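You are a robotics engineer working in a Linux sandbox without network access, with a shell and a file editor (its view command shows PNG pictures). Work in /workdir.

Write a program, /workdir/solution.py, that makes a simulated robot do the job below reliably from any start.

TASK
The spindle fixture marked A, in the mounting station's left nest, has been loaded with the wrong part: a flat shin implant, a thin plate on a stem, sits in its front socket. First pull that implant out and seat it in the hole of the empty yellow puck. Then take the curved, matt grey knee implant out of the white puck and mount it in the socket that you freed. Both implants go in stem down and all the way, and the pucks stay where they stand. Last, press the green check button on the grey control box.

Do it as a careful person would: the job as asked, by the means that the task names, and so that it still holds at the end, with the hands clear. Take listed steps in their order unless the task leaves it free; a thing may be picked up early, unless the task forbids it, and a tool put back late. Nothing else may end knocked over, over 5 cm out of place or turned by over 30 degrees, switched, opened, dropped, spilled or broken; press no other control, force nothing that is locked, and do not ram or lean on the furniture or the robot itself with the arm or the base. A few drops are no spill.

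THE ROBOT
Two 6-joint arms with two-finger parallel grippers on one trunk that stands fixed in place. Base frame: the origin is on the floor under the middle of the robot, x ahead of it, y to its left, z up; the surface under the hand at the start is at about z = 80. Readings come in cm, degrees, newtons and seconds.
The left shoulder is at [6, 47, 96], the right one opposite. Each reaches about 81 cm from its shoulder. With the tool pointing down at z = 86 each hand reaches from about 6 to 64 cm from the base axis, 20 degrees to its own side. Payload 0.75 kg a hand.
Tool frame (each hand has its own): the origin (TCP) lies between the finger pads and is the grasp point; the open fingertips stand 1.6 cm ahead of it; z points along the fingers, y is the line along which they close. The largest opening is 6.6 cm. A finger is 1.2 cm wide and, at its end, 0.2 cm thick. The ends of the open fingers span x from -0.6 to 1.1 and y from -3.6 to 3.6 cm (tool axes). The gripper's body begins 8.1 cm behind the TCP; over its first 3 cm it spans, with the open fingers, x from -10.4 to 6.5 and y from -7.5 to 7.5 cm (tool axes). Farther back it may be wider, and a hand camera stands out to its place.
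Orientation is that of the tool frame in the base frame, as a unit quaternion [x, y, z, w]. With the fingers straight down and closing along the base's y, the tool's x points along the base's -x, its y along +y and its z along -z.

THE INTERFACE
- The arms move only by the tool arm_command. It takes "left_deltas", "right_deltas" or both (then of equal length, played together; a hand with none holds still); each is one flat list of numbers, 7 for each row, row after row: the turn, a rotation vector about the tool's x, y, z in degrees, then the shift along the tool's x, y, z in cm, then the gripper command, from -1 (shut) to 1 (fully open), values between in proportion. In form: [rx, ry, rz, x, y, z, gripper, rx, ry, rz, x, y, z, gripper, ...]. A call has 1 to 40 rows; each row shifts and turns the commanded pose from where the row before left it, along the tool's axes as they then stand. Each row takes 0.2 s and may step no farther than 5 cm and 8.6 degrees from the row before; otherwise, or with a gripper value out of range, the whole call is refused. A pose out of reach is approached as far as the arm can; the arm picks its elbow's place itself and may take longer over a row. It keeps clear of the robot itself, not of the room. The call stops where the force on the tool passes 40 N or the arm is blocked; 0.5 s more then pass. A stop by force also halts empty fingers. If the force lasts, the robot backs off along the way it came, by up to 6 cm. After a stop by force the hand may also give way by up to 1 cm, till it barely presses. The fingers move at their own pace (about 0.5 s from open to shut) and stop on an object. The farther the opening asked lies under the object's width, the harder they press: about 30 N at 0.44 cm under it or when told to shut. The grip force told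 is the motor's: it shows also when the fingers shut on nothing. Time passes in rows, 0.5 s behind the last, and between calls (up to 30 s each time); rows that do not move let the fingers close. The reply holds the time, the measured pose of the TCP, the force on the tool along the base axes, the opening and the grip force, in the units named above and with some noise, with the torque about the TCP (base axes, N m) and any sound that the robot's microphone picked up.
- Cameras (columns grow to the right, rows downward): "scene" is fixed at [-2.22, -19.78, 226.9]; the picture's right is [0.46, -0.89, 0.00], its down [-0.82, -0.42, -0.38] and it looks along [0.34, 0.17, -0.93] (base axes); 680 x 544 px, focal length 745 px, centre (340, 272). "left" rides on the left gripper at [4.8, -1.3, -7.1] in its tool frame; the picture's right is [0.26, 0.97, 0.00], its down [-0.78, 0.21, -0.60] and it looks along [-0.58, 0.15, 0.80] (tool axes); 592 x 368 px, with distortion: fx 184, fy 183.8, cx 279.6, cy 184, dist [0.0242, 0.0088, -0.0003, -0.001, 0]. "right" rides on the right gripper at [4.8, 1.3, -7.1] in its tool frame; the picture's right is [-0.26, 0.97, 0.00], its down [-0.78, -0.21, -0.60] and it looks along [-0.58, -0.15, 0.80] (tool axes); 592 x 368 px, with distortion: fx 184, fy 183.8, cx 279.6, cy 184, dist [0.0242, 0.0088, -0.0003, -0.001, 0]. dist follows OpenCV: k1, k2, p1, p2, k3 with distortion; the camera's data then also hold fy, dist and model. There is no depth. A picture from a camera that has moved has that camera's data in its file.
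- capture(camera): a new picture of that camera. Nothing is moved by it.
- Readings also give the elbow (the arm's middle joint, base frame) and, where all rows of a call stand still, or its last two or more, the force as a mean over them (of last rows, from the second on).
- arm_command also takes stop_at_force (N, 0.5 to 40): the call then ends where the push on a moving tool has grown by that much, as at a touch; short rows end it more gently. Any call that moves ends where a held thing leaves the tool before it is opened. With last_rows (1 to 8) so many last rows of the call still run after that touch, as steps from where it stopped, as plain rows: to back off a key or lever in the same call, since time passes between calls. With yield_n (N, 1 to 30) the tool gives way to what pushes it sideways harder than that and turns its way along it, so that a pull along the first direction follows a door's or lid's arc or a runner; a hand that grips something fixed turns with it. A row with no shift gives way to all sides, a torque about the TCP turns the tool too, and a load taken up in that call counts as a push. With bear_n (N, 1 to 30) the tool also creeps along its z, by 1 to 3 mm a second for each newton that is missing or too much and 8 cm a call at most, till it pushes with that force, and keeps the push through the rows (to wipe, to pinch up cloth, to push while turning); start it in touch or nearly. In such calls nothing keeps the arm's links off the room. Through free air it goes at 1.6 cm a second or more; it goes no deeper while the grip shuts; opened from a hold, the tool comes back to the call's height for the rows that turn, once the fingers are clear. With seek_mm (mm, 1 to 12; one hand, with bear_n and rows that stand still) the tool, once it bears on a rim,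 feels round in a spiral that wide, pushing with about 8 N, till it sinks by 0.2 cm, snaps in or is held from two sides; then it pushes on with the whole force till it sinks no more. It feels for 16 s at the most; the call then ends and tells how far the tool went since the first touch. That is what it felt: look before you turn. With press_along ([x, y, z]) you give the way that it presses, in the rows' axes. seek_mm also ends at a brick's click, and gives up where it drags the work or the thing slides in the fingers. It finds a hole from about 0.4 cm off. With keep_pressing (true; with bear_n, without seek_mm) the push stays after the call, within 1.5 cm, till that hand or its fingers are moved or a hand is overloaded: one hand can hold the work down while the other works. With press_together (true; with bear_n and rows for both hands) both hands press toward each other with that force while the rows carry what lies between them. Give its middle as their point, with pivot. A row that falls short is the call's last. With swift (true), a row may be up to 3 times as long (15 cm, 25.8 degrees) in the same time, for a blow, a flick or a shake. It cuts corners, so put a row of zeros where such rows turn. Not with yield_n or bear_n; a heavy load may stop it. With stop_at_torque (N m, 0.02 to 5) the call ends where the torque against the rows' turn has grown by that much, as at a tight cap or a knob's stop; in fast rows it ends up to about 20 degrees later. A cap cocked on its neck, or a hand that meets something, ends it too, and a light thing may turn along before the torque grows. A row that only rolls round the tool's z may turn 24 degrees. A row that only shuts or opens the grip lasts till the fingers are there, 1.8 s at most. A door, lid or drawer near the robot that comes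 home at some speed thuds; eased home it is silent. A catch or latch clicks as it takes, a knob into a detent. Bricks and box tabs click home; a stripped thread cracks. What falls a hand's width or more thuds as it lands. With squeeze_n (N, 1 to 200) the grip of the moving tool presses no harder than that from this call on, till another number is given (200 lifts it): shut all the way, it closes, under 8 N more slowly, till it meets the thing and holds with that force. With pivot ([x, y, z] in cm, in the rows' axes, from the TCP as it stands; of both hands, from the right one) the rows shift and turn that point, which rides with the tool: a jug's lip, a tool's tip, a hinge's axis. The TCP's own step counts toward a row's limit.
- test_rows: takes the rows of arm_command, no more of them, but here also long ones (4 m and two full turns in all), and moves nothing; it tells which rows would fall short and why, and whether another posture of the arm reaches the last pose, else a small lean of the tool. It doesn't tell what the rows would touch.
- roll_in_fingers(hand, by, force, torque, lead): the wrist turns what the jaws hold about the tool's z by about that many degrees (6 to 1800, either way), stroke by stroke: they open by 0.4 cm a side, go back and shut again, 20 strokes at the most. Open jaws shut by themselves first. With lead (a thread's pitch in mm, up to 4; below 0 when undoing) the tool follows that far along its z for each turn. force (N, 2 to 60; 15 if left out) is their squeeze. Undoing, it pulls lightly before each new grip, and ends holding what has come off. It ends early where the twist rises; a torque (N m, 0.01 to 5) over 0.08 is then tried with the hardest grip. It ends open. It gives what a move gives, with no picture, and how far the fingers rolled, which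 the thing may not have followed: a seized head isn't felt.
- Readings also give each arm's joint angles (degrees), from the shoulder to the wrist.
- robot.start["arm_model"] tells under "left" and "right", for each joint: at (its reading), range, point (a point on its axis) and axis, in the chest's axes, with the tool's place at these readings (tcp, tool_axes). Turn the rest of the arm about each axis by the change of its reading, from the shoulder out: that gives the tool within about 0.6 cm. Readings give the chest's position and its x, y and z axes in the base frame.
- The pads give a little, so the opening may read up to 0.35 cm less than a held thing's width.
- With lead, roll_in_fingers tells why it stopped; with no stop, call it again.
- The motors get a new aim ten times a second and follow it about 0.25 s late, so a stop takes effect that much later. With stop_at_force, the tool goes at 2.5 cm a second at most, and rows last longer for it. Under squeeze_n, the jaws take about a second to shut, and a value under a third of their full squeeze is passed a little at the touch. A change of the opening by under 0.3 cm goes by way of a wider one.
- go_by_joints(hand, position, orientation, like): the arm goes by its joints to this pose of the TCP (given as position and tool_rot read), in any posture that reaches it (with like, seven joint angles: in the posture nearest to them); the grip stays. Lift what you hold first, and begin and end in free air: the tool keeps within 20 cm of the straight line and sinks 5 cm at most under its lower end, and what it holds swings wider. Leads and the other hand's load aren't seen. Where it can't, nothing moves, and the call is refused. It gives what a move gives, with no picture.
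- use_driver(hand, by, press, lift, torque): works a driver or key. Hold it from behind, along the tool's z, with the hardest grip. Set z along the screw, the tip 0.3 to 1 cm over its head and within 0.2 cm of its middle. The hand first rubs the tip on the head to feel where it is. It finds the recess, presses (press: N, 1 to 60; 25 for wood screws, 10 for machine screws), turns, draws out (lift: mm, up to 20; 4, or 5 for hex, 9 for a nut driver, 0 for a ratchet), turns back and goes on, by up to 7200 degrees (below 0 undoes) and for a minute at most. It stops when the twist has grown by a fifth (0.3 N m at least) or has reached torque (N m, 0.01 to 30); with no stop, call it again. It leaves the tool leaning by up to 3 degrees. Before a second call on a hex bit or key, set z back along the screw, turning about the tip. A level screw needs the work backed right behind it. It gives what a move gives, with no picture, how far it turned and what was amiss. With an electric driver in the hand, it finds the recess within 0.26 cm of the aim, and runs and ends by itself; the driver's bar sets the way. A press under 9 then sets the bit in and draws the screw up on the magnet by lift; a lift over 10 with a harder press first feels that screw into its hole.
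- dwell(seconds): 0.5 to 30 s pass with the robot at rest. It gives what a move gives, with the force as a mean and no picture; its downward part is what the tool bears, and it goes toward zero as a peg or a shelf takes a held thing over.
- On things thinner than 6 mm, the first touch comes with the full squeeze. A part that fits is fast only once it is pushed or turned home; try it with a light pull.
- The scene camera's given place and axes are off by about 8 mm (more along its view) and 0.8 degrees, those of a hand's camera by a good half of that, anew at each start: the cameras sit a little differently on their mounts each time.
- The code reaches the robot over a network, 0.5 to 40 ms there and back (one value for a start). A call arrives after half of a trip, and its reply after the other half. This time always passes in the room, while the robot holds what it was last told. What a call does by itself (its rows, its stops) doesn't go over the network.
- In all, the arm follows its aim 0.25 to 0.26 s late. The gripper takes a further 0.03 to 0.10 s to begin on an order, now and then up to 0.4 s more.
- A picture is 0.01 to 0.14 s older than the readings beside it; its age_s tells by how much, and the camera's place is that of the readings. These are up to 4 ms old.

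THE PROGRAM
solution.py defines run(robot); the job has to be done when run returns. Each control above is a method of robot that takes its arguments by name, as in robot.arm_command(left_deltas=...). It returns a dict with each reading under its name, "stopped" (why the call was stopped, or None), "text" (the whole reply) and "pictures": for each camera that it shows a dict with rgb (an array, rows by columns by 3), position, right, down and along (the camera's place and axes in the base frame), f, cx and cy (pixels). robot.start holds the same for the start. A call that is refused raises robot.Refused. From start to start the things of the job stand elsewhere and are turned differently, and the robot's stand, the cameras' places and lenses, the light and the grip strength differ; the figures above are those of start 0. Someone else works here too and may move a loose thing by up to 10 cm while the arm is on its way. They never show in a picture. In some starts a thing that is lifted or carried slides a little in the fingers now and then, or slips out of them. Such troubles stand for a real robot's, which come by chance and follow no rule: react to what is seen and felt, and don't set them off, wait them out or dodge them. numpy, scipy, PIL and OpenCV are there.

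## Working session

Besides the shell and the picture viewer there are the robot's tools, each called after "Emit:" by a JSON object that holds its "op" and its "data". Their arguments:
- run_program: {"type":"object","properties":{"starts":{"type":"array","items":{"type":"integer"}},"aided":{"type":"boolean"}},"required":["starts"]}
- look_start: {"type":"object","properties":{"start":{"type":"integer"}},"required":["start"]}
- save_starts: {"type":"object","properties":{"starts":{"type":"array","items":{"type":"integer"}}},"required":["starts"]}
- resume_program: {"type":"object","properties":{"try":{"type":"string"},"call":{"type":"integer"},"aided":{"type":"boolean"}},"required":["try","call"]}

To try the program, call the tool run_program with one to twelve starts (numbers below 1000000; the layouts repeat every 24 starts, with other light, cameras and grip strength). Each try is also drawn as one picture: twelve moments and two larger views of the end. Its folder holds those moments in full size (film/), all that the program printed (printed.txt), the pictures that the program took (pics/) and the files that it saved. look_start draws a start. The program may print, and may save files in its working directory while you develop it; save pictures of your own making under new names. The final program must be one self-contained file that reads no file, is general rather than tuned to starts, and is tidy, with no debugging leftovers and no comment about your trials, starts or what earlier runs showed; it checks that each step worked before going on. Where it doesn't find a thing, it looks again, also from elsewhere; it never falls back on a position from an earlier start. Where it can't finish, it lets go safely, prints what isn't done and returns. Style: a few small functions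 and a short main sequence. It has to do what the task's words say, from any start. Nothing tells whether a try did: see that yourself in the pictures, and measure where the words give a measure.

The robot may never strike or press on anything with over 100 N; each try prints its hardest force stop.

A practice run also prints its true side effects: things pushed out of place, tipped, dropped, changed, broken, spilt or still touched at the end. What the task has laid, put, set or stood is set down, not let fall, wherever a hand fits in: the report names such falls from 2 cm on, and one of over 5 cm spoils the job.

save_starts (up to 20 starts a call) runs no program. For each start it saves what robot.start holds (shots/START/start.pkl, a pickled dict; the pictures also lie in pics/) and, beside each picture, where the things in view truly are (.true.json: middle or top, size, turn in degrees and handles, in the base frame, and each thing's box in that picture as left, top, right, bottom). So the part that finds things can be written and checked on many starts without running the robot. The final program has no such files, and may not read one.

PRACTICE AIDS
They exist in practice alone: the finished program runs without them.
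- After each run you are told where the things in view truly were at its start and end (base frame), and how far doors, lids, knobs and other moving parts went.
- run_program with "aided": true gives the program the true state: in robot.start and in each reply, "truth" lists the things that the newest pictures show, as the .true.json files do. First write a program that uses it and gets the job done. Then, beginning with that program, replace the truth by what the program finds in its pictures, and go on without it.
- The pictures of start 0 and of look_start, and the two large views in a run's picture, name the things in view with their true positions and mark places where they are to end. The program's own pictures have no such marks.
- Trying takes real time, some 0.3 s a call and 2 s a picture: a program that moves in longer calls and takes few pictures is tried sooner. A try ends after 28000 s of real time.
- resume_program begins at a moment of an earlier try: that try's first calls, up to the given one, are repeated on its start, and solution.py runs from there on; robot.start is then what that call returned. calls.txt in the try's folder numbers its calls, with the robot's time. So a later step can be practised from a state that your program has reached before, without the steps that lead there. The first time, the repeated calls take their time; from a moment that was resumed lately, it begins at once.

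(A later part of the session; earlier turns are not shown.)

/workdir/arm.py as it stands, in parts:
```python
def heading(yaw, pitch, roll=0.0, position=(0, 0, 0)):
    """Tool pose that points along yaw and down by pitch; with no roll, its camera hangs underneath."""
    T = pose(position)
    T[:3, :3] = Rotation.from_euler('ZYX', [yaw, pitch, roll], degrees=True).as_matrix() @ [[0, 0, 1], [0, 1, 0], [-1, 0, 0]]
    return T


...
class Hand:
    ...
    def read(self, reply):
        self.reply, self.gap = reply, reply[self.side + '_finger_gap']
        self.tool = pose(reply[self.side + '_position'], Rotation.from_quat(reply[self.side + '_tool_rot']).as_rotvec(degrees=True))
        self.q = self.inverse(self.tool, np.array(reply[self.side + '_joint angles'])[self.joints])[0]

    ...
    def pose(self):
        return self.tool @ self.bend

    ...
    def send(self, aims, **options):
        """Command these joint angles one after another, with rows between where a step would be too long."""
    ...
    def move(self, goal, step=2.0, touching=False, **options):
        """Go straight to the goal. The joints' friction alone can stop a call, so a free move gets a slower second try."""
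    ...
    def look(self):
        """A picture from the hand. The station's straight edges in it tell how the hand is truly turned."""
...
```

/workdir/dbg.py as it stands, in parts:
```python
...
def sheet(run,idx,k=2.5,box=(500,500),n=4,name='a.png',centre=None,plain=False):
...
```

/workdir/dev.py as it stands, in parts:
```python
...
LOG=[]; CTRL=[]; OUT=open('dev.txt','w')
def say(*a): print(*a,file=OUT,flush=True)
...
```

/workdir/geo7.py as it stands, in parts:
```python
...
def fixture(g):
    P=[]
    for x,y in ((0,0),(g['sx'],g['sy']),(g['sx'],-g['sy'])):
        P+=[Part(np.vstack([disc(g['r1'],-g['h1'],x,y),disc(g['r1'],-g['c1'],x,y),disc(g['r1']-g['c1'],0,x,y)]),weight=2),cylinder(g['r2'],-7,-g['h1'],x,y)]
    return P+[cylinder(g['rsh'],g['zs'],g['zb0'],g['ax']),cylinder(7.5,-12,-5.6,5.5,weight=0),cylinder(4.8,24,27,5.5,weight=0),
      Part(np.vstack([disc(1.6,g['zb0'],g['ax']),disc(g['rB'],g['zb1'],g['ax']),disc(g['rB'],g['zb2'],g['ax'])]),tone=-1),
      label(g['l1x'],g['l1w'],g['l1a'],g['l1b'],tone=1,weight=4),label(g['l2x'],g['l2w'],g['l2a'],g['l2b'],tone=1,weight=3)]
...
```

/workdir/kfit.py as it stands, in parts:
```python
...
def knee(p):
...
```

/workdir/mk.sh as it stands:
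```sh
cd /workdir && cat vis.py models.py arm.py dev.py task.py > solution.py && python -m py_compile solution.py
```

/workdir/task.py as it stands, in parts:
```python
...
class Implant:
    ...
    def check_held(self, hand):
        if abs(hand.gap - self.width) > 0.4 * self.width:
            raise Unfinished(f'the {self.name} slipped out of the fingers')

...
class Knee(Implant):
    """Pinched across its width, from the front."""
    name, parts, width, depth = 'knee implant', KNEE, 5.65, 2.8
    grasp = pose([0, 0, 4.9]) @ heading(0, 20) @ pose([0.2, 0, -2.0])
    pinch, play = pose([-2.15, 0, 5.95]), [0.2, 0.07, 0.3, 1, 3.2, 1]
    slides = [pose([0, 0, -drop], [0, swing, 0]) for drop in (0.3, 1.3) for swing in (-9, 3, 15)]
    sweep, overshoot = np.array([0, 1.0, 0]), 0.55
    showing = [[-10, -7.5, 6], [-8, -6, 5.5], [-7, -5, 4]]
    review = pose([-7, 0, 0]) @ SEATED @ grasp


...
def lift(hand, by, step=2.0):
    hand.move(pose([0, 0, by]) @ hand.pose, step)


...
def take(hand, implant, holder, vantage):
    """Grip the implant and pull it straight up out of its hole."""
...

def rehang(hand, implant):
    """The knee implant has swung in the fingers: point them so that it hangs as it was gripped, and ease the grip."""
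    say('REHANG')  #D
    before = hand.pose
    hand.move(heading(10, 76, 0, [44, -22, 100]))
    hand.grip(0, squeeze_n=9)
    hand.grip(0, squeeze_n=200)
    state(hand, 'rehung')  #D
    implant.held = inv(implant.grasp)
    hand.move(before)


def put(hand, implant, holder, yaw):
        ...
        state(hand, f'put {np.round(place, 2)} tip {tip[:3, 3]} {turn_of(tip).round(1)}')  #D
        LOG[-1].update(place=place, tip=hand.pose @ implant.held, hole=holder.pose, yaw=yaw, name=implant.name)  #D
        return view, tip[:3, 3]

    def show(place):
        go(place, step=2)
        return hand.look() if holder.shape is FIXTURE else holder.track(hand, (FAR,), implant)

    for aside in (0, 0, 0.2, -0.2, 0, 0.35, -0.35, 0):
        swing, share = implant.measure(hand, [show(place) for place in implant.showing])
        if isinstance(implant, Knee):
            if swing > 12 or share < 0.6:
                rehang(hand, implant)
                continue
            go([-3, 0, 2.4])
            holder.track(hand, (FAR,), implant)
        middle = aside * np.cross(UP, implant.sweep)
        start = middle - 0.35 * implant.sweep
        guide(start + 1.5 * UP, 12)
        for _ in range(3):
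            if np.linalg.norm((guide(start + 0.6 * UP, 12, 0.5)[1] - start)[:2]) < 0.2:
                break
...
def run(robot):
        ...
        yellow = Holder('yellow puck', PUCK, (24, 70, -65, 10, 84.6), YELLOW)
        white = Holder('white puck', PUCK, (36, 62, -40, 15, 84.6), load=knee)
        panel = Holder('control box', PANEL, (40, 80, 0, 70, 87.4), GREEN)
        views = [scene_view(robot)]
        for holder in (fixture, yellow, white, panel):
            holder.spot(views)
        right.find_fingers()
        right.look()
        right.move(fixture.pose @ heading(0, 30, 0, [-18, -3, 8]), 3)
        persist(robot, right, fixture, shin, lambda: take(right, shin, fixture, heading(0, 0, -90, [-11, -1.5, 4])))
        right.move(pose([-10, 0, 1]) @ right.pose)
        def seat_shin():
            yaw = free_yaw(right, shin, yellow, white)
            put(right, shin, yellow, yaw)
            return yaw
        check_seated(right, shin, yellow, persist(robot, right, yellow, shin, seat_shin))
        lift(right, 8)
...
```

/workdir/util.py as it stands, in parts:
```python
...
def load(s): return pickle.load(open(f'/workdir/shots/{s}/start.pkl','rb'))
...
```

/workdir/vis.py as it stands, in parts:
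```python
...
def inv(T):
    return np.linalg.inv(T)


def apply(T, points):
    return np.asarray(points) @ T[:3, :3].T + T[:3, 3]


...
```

```bash
cd /workdir && python rep.py 025 v | cut -c1-170; grep -h "find" runs/025_start1[34]/dev.txt; grep "lift\|rehung" runs/025_start14/dev.txt | cut -c1-140
```

```text
025_start13 pecks [1, 1] t 148.2 []
      MEASURE shin [ 0.04 0.08 -0.07] [1.3 0.5 1.6] tip [ 0.03 0.21 -0.11] 0.74 0.52
      SEEN shin [ -0.03 0.02 0.79 -0.64 0.89 -29.23] 0.71
      SEEN shin [ -0.03 -0.02 -0.04 0.14 1.2 -31.24] 0.69
      MEASURE knee [-0.29 0.06 -1.43] [ 0.7 -0.3 -0.4] tip [-0.26 0.12 -1.42] 0.78 5.8
      SEEN knee [-0.06 0.04 0.09 -0.1 1.15 10.23] 0.81
      SEEN knee [-0.01 0.03 0.08 0.77 -0.68 7.94] 0.81
      shin 1 bias [-0.01  0.    0.06] sd [0. 0. 0.] tilt 12.0
      knee 1 bias [ 0.02 -0.01  0.11] sd [0. 0. 0.] tilt 12.0
025_start14 pecks [1, 0] t 243.1 ['REHANG', 'REHANG', 'REHANG', 'REHANG', 'REHANG', 'REHANG', 'REHANG', 'REHANG', 'UNFINISHED the knee implant does not go into the fixtur
      MEASURE shin [0.35 0.09 0.06] [ 0.4 1.3 -4. ] tip [0.15 0.1 0.04] 0.72 0.52
      SEEN shin [ 0.01 -0.04 0.94 -0.17 -0.22 -21.63] 0.75
      SEEN shin [ 0.05 0.07 -0.06 -1.08 1.11 -34.57] 0.69
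      MEASURE knee [0.13 0.02 0.22] [-1.6 19. 1.3] tip [-1.92 -0.13 -0.15] 0.51 5.57
      MEASURE knee [ 0.12 -0. 0.24] [-1.4 18.9 1.4] tip [-1.92 -0.13 -0.14] 0.52 5.56
      MEASURE knee [-0.21 0.09 0.19] [-0.4 20.4 0.9] tip [-2.41 0.07 -0.18] 0.54 5.58
      MEASURE knee [-0.2 0.08 0.23] [-0.3 20.6 1.5] tip [-2.43 0.07 -0.14] 0.53 5.57
      MEASURE knee [0.04 0.03 0.42] [-0.3 22.3 1.2] tip [-2.38 0.02 0.05] 0.48 5.53
      MEASURE knee [-0.16 0.07 0.32] [-0. 21.3 1.8] tip [-2.47 0.1 -0.05] 0.49 5.55
      MEASURE knee [-0.07 0.06 0.38] [-0.3 20. 1.8] tip [-2.24 0.06 0.01] 0.53 5.54
      MEASURE knee [-0.16 0.18 0.36] [ 0.8 -10.5 2.1] tip [0.88 0.36 0.85] 0.4 5.4
      shin 3 bias [ 0.14  0.08 -0.06] sd [0.03 0.03 0.01] tilt 11.0
025_start18 pecks [1, 1] t 149.7 []
      MEASURE shin [-0.1 -0.04 0.05] [0.3 1. 2.2] tip [-0.14 0.01 0.03] 0.65 0.5
      SEEN shin [ -0.02 -0.05 0.66 -0.91 1.65 -41.18] 0.66
      SEEN shin [ -0.01 0.09 -0.2 -0.72 3.4 -50.95] 0.74
      MEASURE knee [ 0.03 -0.06 0.17] [-0.1 -0.1 -0.9] tip [ 0.05 -0.1 0.18] 0.8 5.64
      SEEN knee [ 0.04 -0.02 0.11 -0.53 -0.61 10.57] 0.88
      SEEN knee [ 0. 0.03 -0.1 0.68 3.63 7.57] 0.83
      shin 1 bias [0.02 0.08 0.03] sd [0. 0. 0.] tilt 12.0
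      knee 1 bias [0.1  0.01 0.11] sd [0. 0. 0.] tilt 12.0
025_start19 pecks [1, 1] t 148.5 []
      MEASURE shin [0. 0.07 0.06] [ 1. -0.7 3.1] tip [0.13 0.19 0.05] 0.7 0.54
      SEEN shin [ -0.08 -0.04 0.86 -0.03 1.75 -16.85] 0.73
      SEEN shin [ 0.06 0.05 -0.19 0.09 2.79 -24.91] 0.75
      MEASURE knee [ 0.06 0. -0.05] [-0.2 -0.4 0.1] tip [ 0.1 -0.01 -0.04] 0.86 5.63
      SEEN knee [ 0.01 0. 0.12 0.11 -1.45 9.49] 0.81
      SEEN knee [ 0.05 0.06 0.11 0.58 -0.9 10.46] 0.86
      shin 1 bias [ 0.18  0.1  -0.08] sd [0. 0. 0.] tilt 13.0
      knee 1 bias [ 0.03 -0.04  0.14] sd [0. 0. 0.] tilt 12.0
025_start20 pecks [1, 1] t 148.3 []
      MEASURE shin [0.02 0.11 0.07] [0.1 1.1 1.8] tip [-0.03 0.14 0.06] 0.83 0.54
      SEEN shin [-0.05 -0.01 0.9 0.31 -0.37 -9.65] 0.75
      SEEN shin [-0.06 0.04 0.09 -0.01 -0.15 -9.69] 0.77
      MEASURE knee [-0.07 0.05 0.07] [-0.3 -0.6 -1. ] tip [-0. -0.02 0.09] 0.87 5.68
      SEEN knee [-0.01 0.02 0.11 -0.11 1.27 10.08] 0.91
      SEEN knee [-0.02 0.05 0.08 0.76 -0.03 7.97] 0.87
      shin 1 bias [ 0.07  0.02 -0.  ] sd [0. 0. 0.] tilt 11.0
      knee 1 bias [-0.01  0.    0.1 ] sd [0. 0. 0.] tilt 12.0
025_start21 pecks [1, 1] t 147.7 []
      MEASURE shin [ 0.22 -0.08 0.05] [-0.2 1.6 -2.7] tip [ 0.02 -0.12 0.04] 0.8 0.48
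      SEEN shin [-0.05 0.04 0.83 0.06 -0.31 -5. ] 0.78
      SEEN shin [-0.05 0.1 0.02 -0.11 0.38 -7.03] 0.76
      MEASURE knee [ 0.03 -0.03 0.17] [-0.2 8.2 1.1] tip [-0.84 -0.02 -0.07] 0.82 5.59
      SEEN knee [-0.06 0.05 0.08 -0.09 0.85 10.32] 0.77
      SEEN knee [ 0.02 -0.04 -0.12 -0.46 3.29 9.58] 0.74
      shin 1 bias [0.03 0.09 0.02] sd [0. 0. 0.] tilt 11.0
      knee 1 bias [0.05 0.02 0.15] sd [0. 0. 0.] tilt 12.0
  find fixture [ 69.16 -19.72 105.11] 0.72
  find yellow puck [ 48.25 -38.    84.6 ] [ 48.41 -38.54  84.04] 0.85
  find white puck [ 43.59 -11.43  84.94] 0.9
  find control box [61.25 34.25 87.4 ] [61.21 34.23 87.86] 0.88
  find fixture [ 73.98 -24.44 105.9 ] 0.73
  find yellow puck [ 41.75 -40.25  84.6 ] [ 42.01 -40.56  84.02] 0.87
  find white puck [ 48.8  -16.62  85.13] 0.82
  find control box [66.25 29.   87.4 ] [66.67 29.28 86.88] 0.89
lift # 22 t 31.1 [ 72.9 -21.9 108.6] [-0.    0.1  -0.79 -0.13  0.01  0.24] F [ 0  0 -9] gap 0.52 q [  28   40   62 -113   31   23]
lift # 24 t 33.0 [ 73.1 -21.8 111.1] [ 0.17  0.21 -0.38 -0.25  0.3   0.41] F [-3  0 -9] gap 0.52 q [  28   40   59 -105   29   14]
lift # 26 t 34.6 [ 73.  -22.  113.1] [ 0.09  0.02  0.14 -0.02 -0.1   0.16] F [ 8  4 -5] gap 0.52 q [  28   39   56 -101   29    9]
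lift # 69 t 92.0 [ 47.5 -15.6  88.2] [ 0.14  0.11 -0.25 -0.01 -0.01  0.39] F [  6  10 -13] gap 5.61 q [  54   31  111 -107   54  139]
lift # 71 t 93.7 [ 47.3 -15.5  90.4] [-0.08  0.19 -0.02  0.19 -0.12  0.18] F [  7   9 -13] gap 5.6 q [  55   28  111 -104   54  136]
lift # 73 t 95.2 [ 47.3 -15.7  91.9] [-0.07  0.04 -0.05  0.29  0.09  0.05] F [  7  12 -13] gap 5.6 q [  55   25  111 -103   53  133]
rehung # 84 t 114.3 [ 44.  -22.  100.1]  F [0 2 0] gap 5.56 q [36 11 89 -7 68 25]
rehung # 94 t 132.0 [ 43.7 -22.  100.2]  F [4 2 4] gap 5.58 q [36 10 89 -7 69 25]
rehung # 104 t 149.4 [ 43.9 -21.9 100.1]  F [-5 -3 -2] gap 5.57 q [36 11 89 -7 69 25]
rehung # 114 t 167.0 [ 43.8 -22.1 100. ]  F [-6 -5 -5] gap 5.53 q [36 11 89 -6 69 25]
rehung # 124 t 184.5 [ 44.1 -21.8  99.8]  F [3 1 1] gap 5.55 q [36 11 89 -8 68 26]
rehung # 134 t 201.9 [ 44.  -21.9 100.1]  F [-1 -2  0] gap 5.57 q [36 11 89 -7 68 25]
rehung # 144 t 219.5 [ 44.  -21.9 100.1]  F [-1 -2  0] gap 5.46 q [36 11 89 -7 69 25]
rehung # 154 t 236.7 [ 44.1 -21.8  99.9]  F [ 0 -1  0] gap 5.39 q [36 11 89 -7 68 25]
```

```bash
cd /workdir && python - <<'EOF'
from dbg import *
L=pickle.load(open('runs/025_start14/log.pkl','rb'))
for i,l in enumerate(L):
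    if l.get('gap',0)>5 and l['gap']<6 and l['truth']:
        t=[t for t in l['truth'] if 'knee' in t['name']]
        if t: print(i,l['gap'],t[0]['tilt'],round(np.degrees(np.arcsin(-l['hand'][2,2])),1),end=' | ')
sheet('025_start14',[33,39,45,54],k=1.2,box=None,n=2)
EOF
grep -n -B3 -A12 "squeeze" task_exp2.py | head -60; grep -i "loos\|squeeze" runs/022_start1*/dev.txt | cut -c1-220 | head -30
```

```text
29 5.61 1 19.8 | 30 5.6 1 19.7 | 31 5.6 1 19.9 | 32 5.57 41 17.6 | 33 5.57 44 19.7 | 34 5.57 44 20.4 | 35 5.56 44 19.6 | 36 5.56 44 20.4 | 37 5.56 45 20.4 | 38 5.58 47 20.1 | 39 5.58 47 20.2 | 40 5.58 47 20.4 | 41 5.57 47 19.7 | 42 5.57 47 19.9 | 43 5.57 48 20.5 | 44 5.53 51 19.8 | 45 5.53 51 19.7 | 46 5.53 52 20.6 | 47 5.55 51 19.9 | 48 5.55 51 20.0 | 49 5.55 52 20.6 | 50 5.57 51 19.8 | 51 5.54 55 19.7 | 52 5.54 55 20.5 | 53 5.4 55 19.9 | 54 5.4 55 19.9 | 55 5.4 56 20.7 | 56 5.39 55 21.0 | 57 5.39 55 21.0 | 212-            for n in (9,7,6,5,4,3.5,3,2.5,2,1.5,1):
213-                tl=tilt(); say('tilt',tl,n,right.gap,right.reply['right_grip_force'])
214-                if tl>=target: break
215:                right.send([right.aim]*2,squeeze_n=n); right.send([right.aim]*3,squeeze_n=200)
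216-            for tag,T in enumerate([heading(0,20,0,[-14,11,5]),heading(10,20,0,[-12,9,4]),heading(0,20,0,[-8,10,6]),heading(0,10,0,[-10,8,2]),heading(0,20,0,[-12,-12,6]),heading(0,20,0,[-10,-3,10]),heading(0,20,0,[-10,2,7]),heading(0,12,0,[-9,0,7])]):
217-                right.move(fixture.pose @ T); 
218-                try: fixture.track(right,(NEAR,FAR) if tag!=5 else (FAR,),knee)
219-                except Lost: pass
220-                LOG[-1]['tag']=(target,tag); knee.sight(right,relog(LOG[-1]))
221-        right.move(fixture.pose @ heading(0,20,0,[-16,0,6]))
222-    except Unfinished as e:
223-        print('UNFINISHED',e); say('UNFINISHED',e)
224-    finally:
225-        dump()
226-def relog(l):
227-    v=View(l['pic']); v.camera=l['camera']; v.cover(whole_fingers(l['gap']),l['hand']); return v
```

View /workdir/mine/a.png

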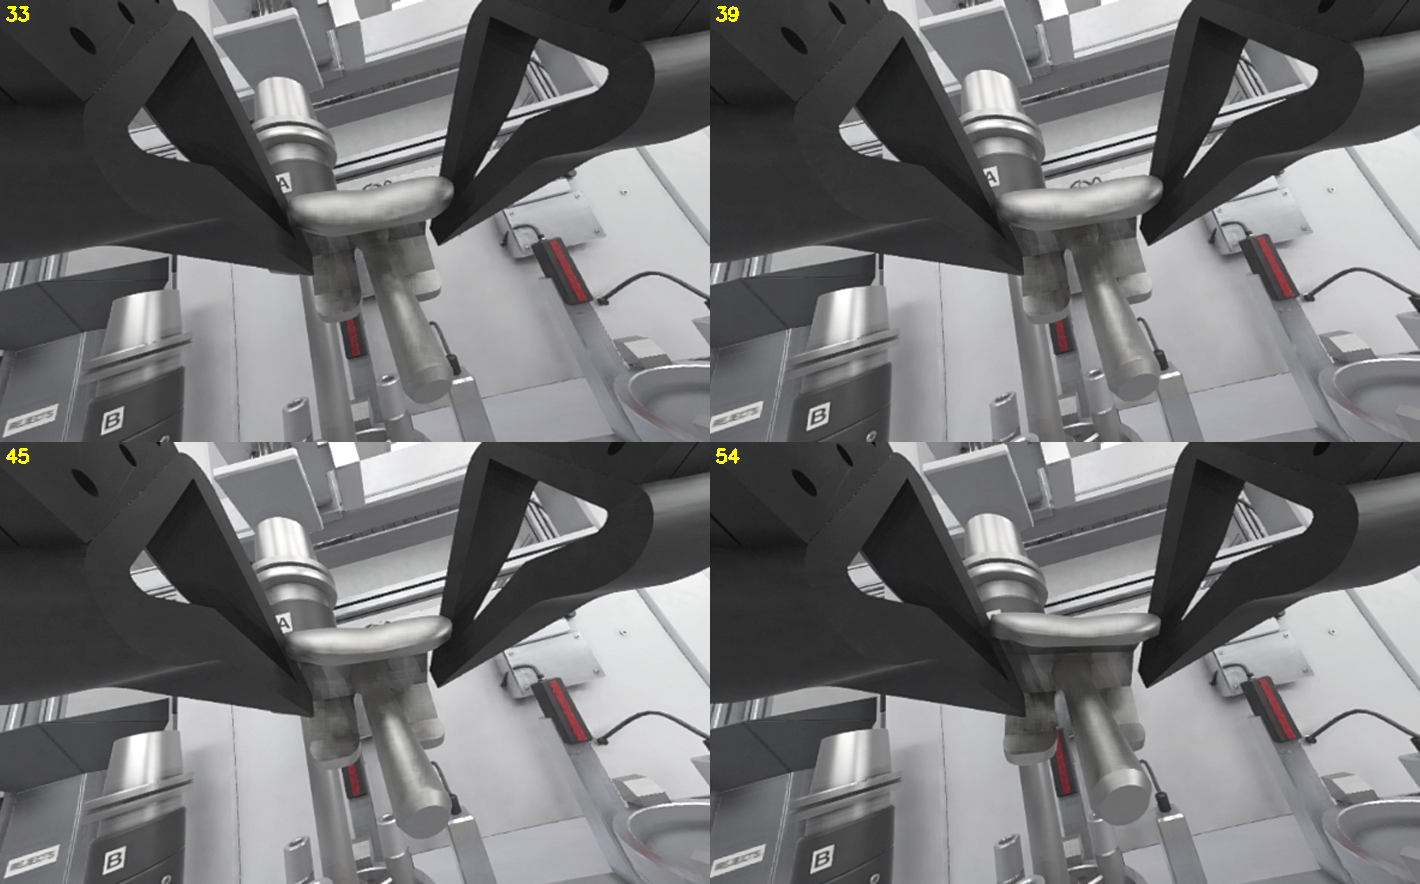

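```bash
cd /workdir && grep -h "^tilt" runs/022_start1*/dev.txt | cut -c1-100; sed -n 203,212p task_exp2.py; sed -n 80,86p runs/025_start14/calls.txt
```

```text
tilt 1 9 5.63 25.1
tilt 1 9 5.63 25.1
tilt 59 7 5.66 24.2
tilt 58 9 5.62 24.4
tilt 1 9 5.63 32.4
tilt 0 9 5.63 32.4
tilt 57 7 5.65 31.0
tilt 57 9 5.65 31.0
        say('fingers',right.find_fingers(),right.mount[:3,3]); right.look()
        right.move(fixture.pose @ heading(0, 30, 0, [-22, -3, 8]), 3)
        fixture.track(right,(FAR,))
        take(right, knee, white, heading(0, 45, 0, [-6, 0, 13]))
        right.move(pose([0, 0, 14]) @ right.pose)
        def tilt():
            right.look(); return [t for t in LOG[-1]['truth'] if t['name']=='matt knee implant'][0]['tilt']
        for target in (0,10,24):
            right.move(fixture.pose @ heading(0,20,0,[-16,0,6]))
            for n in (9,7,6,5,4,3.5,3,2.5,2,1.5,1):
80 105.9 s arm_command
81 105.9 s capture
82 111.7 s arm_command
83 113.0 s arm_command
84 114.3 s arm_command
85 118.9 s arm_command
86 120.6 s arm_command
```

```bash
cd /workdir && cp task.py task_v25.py && python - <<'EOF'
s=open('task_v25.py').read()
a=s.index("        right.move(fixture.pose @ heading(0, 30, 0, [-18")
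b=s.index("    except Unfinished as e:\n        print")
s=s[:a]+'''        take(right, knee, white, heading(0, 45, 0, [-6, 0, 13]))
        lift(right, 8)
        P=[41,-24,95]
        def tilt(tag):
            right.look(); t=[t for t in LOG[-1]['truth'] if t['name']=='matt knee implant']
            pitch=np.degrees(np.arctan2(-right.pose[2,2],right.pose[0,2]))
            if not t: say('X',tag,'not seen',right.gap); return 99
            t=t[0]; rot=t['tilt']-pitch+20
            say('X',tag,'pitch',round(pitch),'abs',t['tilt'],'rot',round(rot),'mid',apply(inv(right.pose),t['centre']),right.gap,right.reply['right_grip_force']); return rot
        def ease(n,rows=2):
            right.send([right.aim]*rows,squeeze_n=n); say('   eased',right.gap,right.reply['right_grip_force']); right.send([right.aim]*3,squeeze_n=200)
        for pitches,forces in (((76,90,105,120),(9,)),((76,90,105),(6,)),((76,90,105),(4,)),((76,90),(3,2))):
            right.move(heading(0,20,0,P)); tilt('level'); ease(9); tilt('swung')
            for p in pitches:
                right.move(heading(0,p,0,P)); tilt('turned')
                for n in forces:
                    ease(n); r=tilt(f'eased {n}')
                knee.check_held(right)
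                if r<8: break
'''+s[b:]
open('task_exp4.py','w').write(s)
EOF
cat vis.py models.py arm.py dev.py task_exp4.py > solution.py
```

```text
(no output)
```

Emit:
{"op": "run_program", "data": {"starts": [12,16], "aided": true}}

```text
start 12: the program ran to its end; ended at 122 s after 110 calls; force stops 0; side effects: casting is still touched; picture: runs/026_start12/film.png
truly, at the start (base frame, cm): flat shin implant middle [69.3, -24.0, 105.6], turned -90.0 degrees; yellow puck socket top [42.0, -43.6, 82.0], turned 172.0 degrees; matt knee implant middle [44.0, -16.0, 85.9], turned -90.0 degrees; fixture A socket 1 top [69.5, -24.0, 103.0], turned -90.0 degrees; check button middle [61.7, 30.0, 86.8], slid to -0.0 (shut 0.0, open 0.5); emergency stop button middle [62.7, 47.8, 88.7], slid to 0.0 (shut 0.0, open 0.9); nest selector switch middle [62.0, 41.5, 87.1], turned to -40.0 degrees (shut -40.0, open 40.0); turn button middle [61.7, 35.5, 86.8], slid to -0.0 (shut 0.0, open 0.5)
truly, at the end (base frame, cm): flat shin implant middle [69.3, -24.0, 105.6], turned -90.0 degrees; yellow puck socket top [42.0, -43.6, 82.0], turned 172.0 degrees; matt knee implant middle [38.7, -23.7, 92.9], turned -91.0 degrees; check button middle [61.7, 30.0, 86.8], slid to -0.0 (shut 0.0, open 0.5); carrier puck middle [44.0, -16.0, 82.3], turned -90.0 degrees; carrier puck middle [42.0, -43.6, 82.3], turned 172.0 degrees; catch tray middle [60.5, -25.0, 80.7], turned -90.0 degrees; middle table drawer middle [47.0, -29.3, 66.5], slid to 0.0 (shut 0.0, open 38.0); left turning nest middle [75.0, -24.0, 95.9], turned to -0.0 degrees (shut 0.0, open 360.0); catch tray middle [60.5, -57.0, 80.7], turned -90.0 degrees; emergency stop button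 middle [62.7, 47.8, 88.7], slid to 0.0 (shut 0.0, open 0.9); nest selector switch middle [62.0, 41.5, 87.1], turned to -40.0 degrees (shut -40.0, open 40.0); spindle fixture middle [75.0, -24.0, 119.0], turned -90.0 degrees; socket tray middle [66.5, 9.0, 81.7], turned -90.0 degrees; turn button middle [61.7, 35.5, 86.8], slid to -0.0 (shut 0.0, open 0.5)
truly, parts that move: check button slides from 0 (shut) to 5 (open) mm: -0 at the start, -0 to -0 on the way, -0 at the end; emergency stop button slides from 0 (shut) to 9 (open) mm: 0 at the start, 0 to 0 on the way, 0 at the end; nest selector switch turns from -40 (shut) to 40 (open) degrees: -40 at the start, -40 to -40 on the way, -40 at the end; turn button slides from 0 (shut) to 5 (open) mm: -0 at the start, -0 to -0 on the way, -0 at the end; middle table drawer slides from 0 (shut) to 380 (open) mm: 0 at the start, 0 to 0 on the way, 0 at the end; left turning nest turns from 0 (shut) to 360 (open) degrees: -0 at the start, -0 to -0 on the way, -0 at the end; left table drawer slides from 0 (shut) to 380 (open) mm: 0 at the start, 0 to 0 on the way, 0 at the end

start 16: the program ran to its end; ended at 118 s after 108 calls; force stops 0; side effects: casting is still touched; picture: runs/026_start16/film.png
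truly, at the start (base frame, cm): flat shin implant middle [69.4, -19.0, 105.6], turned -90.0 degrees; yellow puck socket top [43.1, -23.4, 82.0], turned -32.0 degrees; matt knee implant middle [44.0, -11.0, 85.9], turned -90.0 degrees; check button middle [61.7, 35.0, 86.8], slid to -0.0 (shut 0.0, open 0.5); emergency stop button middle [62.7, 52.8, 88.7], slid to 0.0 (shut 0.0, open 0.9); nest selector switch middle [62.0, 46.5, 87.1], turned to -40.0 degrees (shut -40.0, open 40.0); turn button middle [61.7, 40.5, 86.8], slid to -0.0 (shut 0.0, open 0.5); carrier puck middle [43.1, -23.4, 82.3], turned -32.0 degrees
truly, at the end (base frame, cm): flat shin implant middle [69.4, -19.0, 105.6], turned -90.0 degrees; yellow puck socket top [43.1, -23.4, 82.0], turned -32.0 degrees; matt knee implant middle [38.6, -24.5, 92.9], turned -86.0 degrees; check button middle [61.7, 35.0, 86.8], slid to -0.0 (shut 0.0, open 0.5); carrier puck middle [43.1, -23.4, 82.3], turned -32.0 degrees; carrier puck middle [44.0, -11.0, 82.3], turned -90.0 degrees; catch tray middle [60.5, -20.0, 80.7], turned -90.0 degrees; middle table drawer middle [47.0, -24.3, 66.5], slid to 0.0 (shut 0.0, open 38.0); left turning nest middle [75.0, -19.0, 95.9], turned to -0.0 degrees (shut 0.0, open 360.0); catch tray middle [60.5, -52.0, 80.7], turned -90.0 degrees; emergency stop button middle [62.7, 52.8, 88.7], slid to 0.0 (shut 0.0, open 0.9); nest selector switch middle [62.0, 46.5, 87.1], turned to -40.0 degrees (shut -40.0, open 40.0); turn button middle [61.7, 40.5, 86.8], slid to -0.0 (shut 0.0, open 0.5); spindle fixture middle [75.0, -19.0, 119.0], turned -90.0 degrees; right turning nest middle [75.0, -51.0, 95.9], turned to 0.0 degrees (shut 0.0, open 360.0)
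truly, parts that move: check button slides from 0 (shut) to 5 (open) mm: -0 at the start, -0 to -0 on the way, -0 at the end; emergency stop button slides from 0 (shut) to 9 (open) mm: 0 at the start, 0 to 0 on the way, 0 at the end; nest selector switch turns from -40 (shut) to 40 (open) degrees: -40 at the start, -40 to -40 on the way, -40 at the end; turn button slides from 0 (shut) to 5 (open) mm: -0 at the start, -0 to -0 on the way, -0 at the end; middle table drawer slides from 0 (shut) to 380 (open) mm: 0 at the start, 0 to 0 on the way, 0 at the end; left turning nest turns from 0 (shut) to 360 (open) degrees: -0 at the start, -0 to -0 on the way, -0 at the end; left table drawer slides from 0 (shut) to 380 (open) mm: 0 at the start, 0 to 0 on the way, 0 at the end; right turning nest turns from 0 (shut) to 360 (open) degrees: 0 at the start, 0 to 0 on the way, 0 at the end
```

```bash
cd /workdir && grep -h "^X\|eased\|!!" runs/026_start1*/dev.txt | cut -c1-120
```

```text
X level pitch 20 abs 1 rot 1 mid [0.96 0.25 1.5 ] 5.63 24.9
   eased 5.66 9.7
X swung pitch 20 abs 61 rot 61 mid [ 2.41  0.22 -0.87] 5.62 24.6
X turned pitch 74 abs 114 rot 60 mid [ 2.4   0.36 -0.32] 5.63 24.7
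   eased 5.63 9.8
X eased 9 pitch 75 abs 114 rot 59 mid [ 2.28  0.4  -0.31] 5.63 24.9
X turned pitch 87 abs 129 rot 62 mid [ 3.08  0.35 -0.23] 5.63 24.8
   eased 5.63 10.0
X eased 9 pitch 87 abs 129 rot 62 mid [ 3.23  0.41 -0.22] 5.62 24.5
X turned pitch 104 abs 146 rot 62 mid [3.17 0.61 0.03] 5.62 24.6
   eased 5.64 10.3
X eased 9 pitch 105 abs 146 rot 61 mid [3.07 0.63 0.08] 5.62 25.2
X turned pitch 120 abs 161 rot 61 mid [2.86 0.63 0.28] 5.62 24.9
   eased 5.62 10.4
X eased 9 pitch 120 abs 161 rot 61 mid [2.88 0.66 0.2 ] 5.62 24.5
X level pitch 23 abs 64 rot 61 mid [ 2.39  0.28 -0.83] 5.62 24.8
   eased 5.64 10.9
X swung pitch 23 abs 64 rot 61 mid [ 2.42  0.33 -0.82] 5.6 25.2
X turned pitch 75 abs 114 rot 59 mid [ 2.24  0.35 -0.3 ] 5.6 24.4
   eased 5.62 6.0
X eased 6 pitch 75 abs 89 rot 34 mid [1.98 0.37 0.96] 5.59 24.2
X turned pitch 88 abs 104 rot 36 mid [2.74 0.46 1.12] 5.59 24.4
   eased 5.64 5.3
X eased 6 pitch 88 abs 98 rot 30 mid [2.56 0.44 1.37] 5.63 24.6
X turned pitch 105 abs 115 rot 30 mid [2.34 0.59 1.6 ] 5.63 23.9
   eased 5.64 5.4
X eased 6 pitch 105 abs 94 rot 9 mid [1.44 0.58 2.38] 5.65 24.2
X level pitch 23 abs 12 rot 9 mid [1.1  0.34 1.38] 5.65 24.8
   eased 5.65 11.1
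X swung pitch 22 abs 66 rot 64 mid [ 2.44  0.26 -0.82] 5.66 25.3
X turned pitch 74 abs 117 rot 63 mid [ 2.51  0.25 -0.31] 5.66 25.0
   eased 5.66 5.3
X eased 4 pitch 75 abs 117 rot 62 mid [ 2.48  0.29 -0.29] 5.66 24.9
X turned pitch 89 abs 132 rot 63 mid [ 2.8   0.44 -0.09] 5.66 24.4
   eased 5.67 5.6
X eased 4 pitch 89 abs 83 rot 14 mid [1.7  0.54 2.14] 5.65 24.6
X turned pitch 105 abs 99 rot 14 mid [1.55 0.49 2.37] 5.65 24.3
   eased 5.65 5.6
X eased 4 pitch 105 abs 99 rot 14 mid [1.59 0.6  2.39] 5.65 24.3
X level pitch 23 abs 17 rot 14 mid [1.24 0.29 1.36] 5.65 24.8
   eased 5.7 10.0
X swung pitch 23 abs 69 rot 66 mid [ 2.39  0.21 -0.68] 5.65 25.2
X turned pitch 72 abs 119 rot 67 mid [ 3.24  0.19 -0.26] 5.61 24.7
   eased 5.67 3.4
X eased 3 pitch 72 abs 96 rot 44 mid [2.98 0.37 0.99] 5.64 23.7
   eased 5.69 3.6
X eased 2 pitch 72 abs 96 rot 44 mid [3.06 0.42 0.98] 5.67 24.1
X turned pitch 91 abs 114 rot 43 mid [2.48 0.4  1.27] 5.67 24.1
   eased 5.69 4.4
X eased 3 pitch 92 abs 94 rot 22 mid [1.84 0.47 2.2 ] 5.64 23.3
   eased 5.67 3.4
X eased 2 pitch 91 abs 94 rot 23 mid [1.94 0.51 2.15] 5.64 24.0
X level pitch 20 abs 0 rot 0 mid [1.03 0.1  1.31] 5.65 33.1
   eased 5.63 10.3
X swung pitch 20 abs 62 rot 62 mid [ 2.51  0.1  -1.12] 5.63 32.8
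X turned pitch 74 abs 113 rot 59 mid [ 2.33 -0.07 -0.28] 5.63 32.3
   eased 5.64 10.8
X eased 9 pitch 73 abs 109 rot 56 mid [ 2.38  0.02 -0.16] 5.62 32.1
X turned pitch 88 abs 125 rot 57 mid [2.68 0.19 0.15] 5.62 31.7
   eased 5.64 10.6
X eased 9 pitch 89 abs 98 rot 29 mid [2.13 0.15 1.41] 5.59 32.6
X turned pitch 104 abs 113 rot 29 mid [2.34 0.26 1.67] 5.59 32.2
   eased 5.63 10.9
X eased 9 pitch 104 abs 111 rot 27 mid [2.16 0.22 1.79] 5.6 32.1
X turned pitch 119 abs 126 rot 27 mid [2.25 0.16 2.05] 5.6 32.2
   eased 5.65 11.3
X eased 9 pitch 119 abs 112 rot 13 mid [1.86 0.17 2.56] 5.6 32.7
X level pitch 25 abs 18 rot 13 mid [1.48 0.12 1.12] 5.6 32.4
   eased 5.67 10.1
X swung pitch 25 abs 64 rot 59 mid [ 2.58  0.07 -0.8 ] 5.64 31.6
X turned pitch 77 abs 111 rot 54 mid [ 1.21 -0.17  0.1 ] 5.64 31.4
   eased 5.67 7.8
X eased 6 pitch 77 abs 111 rot 54 mid [ 1.22 -0.18  0.09] 5.62 32.2
X turned pitch 89 abs 123 rot 54 mid [1.65 0.06 0.25] 5.62 31.9
   eased 5.67 7.7
X eased 6 pitch 89 abs 85 rot 16 mid [ 0.8  -0.12  2.  ] 5.63 31.8
X turned pitch 106 abs 101 rot 15 mid [ 0.19 -0.02  2.3 ] 5.63 32.1
   eased 5.68 8.3
X eased 6 pitch 106 abs 100 rot 14 mid [ 0.04 -0.1   2.36] 5.63 31.4
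X level pitch 19 abs 19 rot 20 mid [ 1.76 -0.16  1.03] 5.63 32.1
   eased 5.71 11.3
X swung pitch 19 abs 52 rot 53 mid [ 2.59 -0.08 -0.45] 5.7 32.5
X turned pitch 72 abs 105 rot 53 mid [ 2.86 -0.02  0.27] 5.65 32.0
   eased 5.66 4.4
X eased 4 pitch 72 abs 83 rot 31 mid [ 2.52 -0.18  1.47] 5.66 32.0
X turned pitch 88 abs 100 rot 32 mid [ 2.94 -0.14  1.7 ] 5.66 31.5
   eased 5.68 4.7
X eased 4 pitch 89 abs 91 rot 22 mid [ 2.63 -0.26  2.14] 5.63 32.6
X turned pitch 105 abs 107 rot 22 mid [ 2.36 -0.18  2.44] 5.63 31.6
   eased 5.68 5.0
X eased 4 pitch 105 abs 101 rot 16 mid [ 2.12 -0.23  2.63] 5.64 31.9
X level pitch 25 abs 21 rot 16 mid [ 1.62 -0.35  1.45] 5.64 31.9
   eased 5.67 10.6
X swung pitch 25 abs 48 rot 43 mid [ 2.61 -0.27  0.34] 5.66 32.0
X turned pitch 72 abs 95 rot 43 mid [ 2.84 -0.45  1.01] 5.66 32.6
   eased 5.68 4.2
X eased 3 pitch 72 abs 94 rot 42 mid [ 2.93 -0.57  1.06] 5.66 32.2
   eased 5.67 3.5
X eased 2 pitch 72 abs 94 rot 42 mid [ 3.12 -0.38  1.03] 5.68 32.0
X turned pitch 89 abs 112 rot 43 mid [ 3.24 -0.16  1.33] 5.65 31.5
   eased 5.71 4.3
X eased 3 pitch 89 abs 96 rot 27 mid [ 2.68 -0.26  2.12] 5.65 32.0
   eased 5.64 4.1
X eased 2 pitch 89 abs 96 rot 27 mid [ 2.7  -0.24  2.12] 5.65 32.3
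```

```bash
cd /workdir && python - <<'EOF'
s=open('task_v25.py').read()
s=s.replace('''def rehang(hand, implant):''','''def rehang(hand, implant, pitch):''').replace("hand.move(heading(10, 76, 0, [44, -22, 100]))","hand.move(heading(10, pitch, 0, [42, -24, 97]))").replace("squeeze_n=9","squeeze_n=3.5")
s=s.replace('''            if swing > 12 or share < 0.6:
                rehang(hand, implant)
''','''            if not -7 < swing < 13 or share < 0.62:
                rehang(hand, implant, 110 if share < 0.62 else np.clip(108 + 0.6 * swing, 98, 118))
''').replace("[0.2, 0.07, 0.3, 1, 3.2, 1]","[0.2, 0.1, 0.3, 1.2, 3.2, 2]")
s=s.replace("for aside in (0, 0, 0.2, -0.2, 0, 0.35, -0.35, 0):","for aside in (0, 0, 0, 0.2, -0.2, 0, 0.3, -0.3, 0, 0):")
open('task.py','w').write(s)
EOF
sh mk.sh
```

```text
(no output)
```

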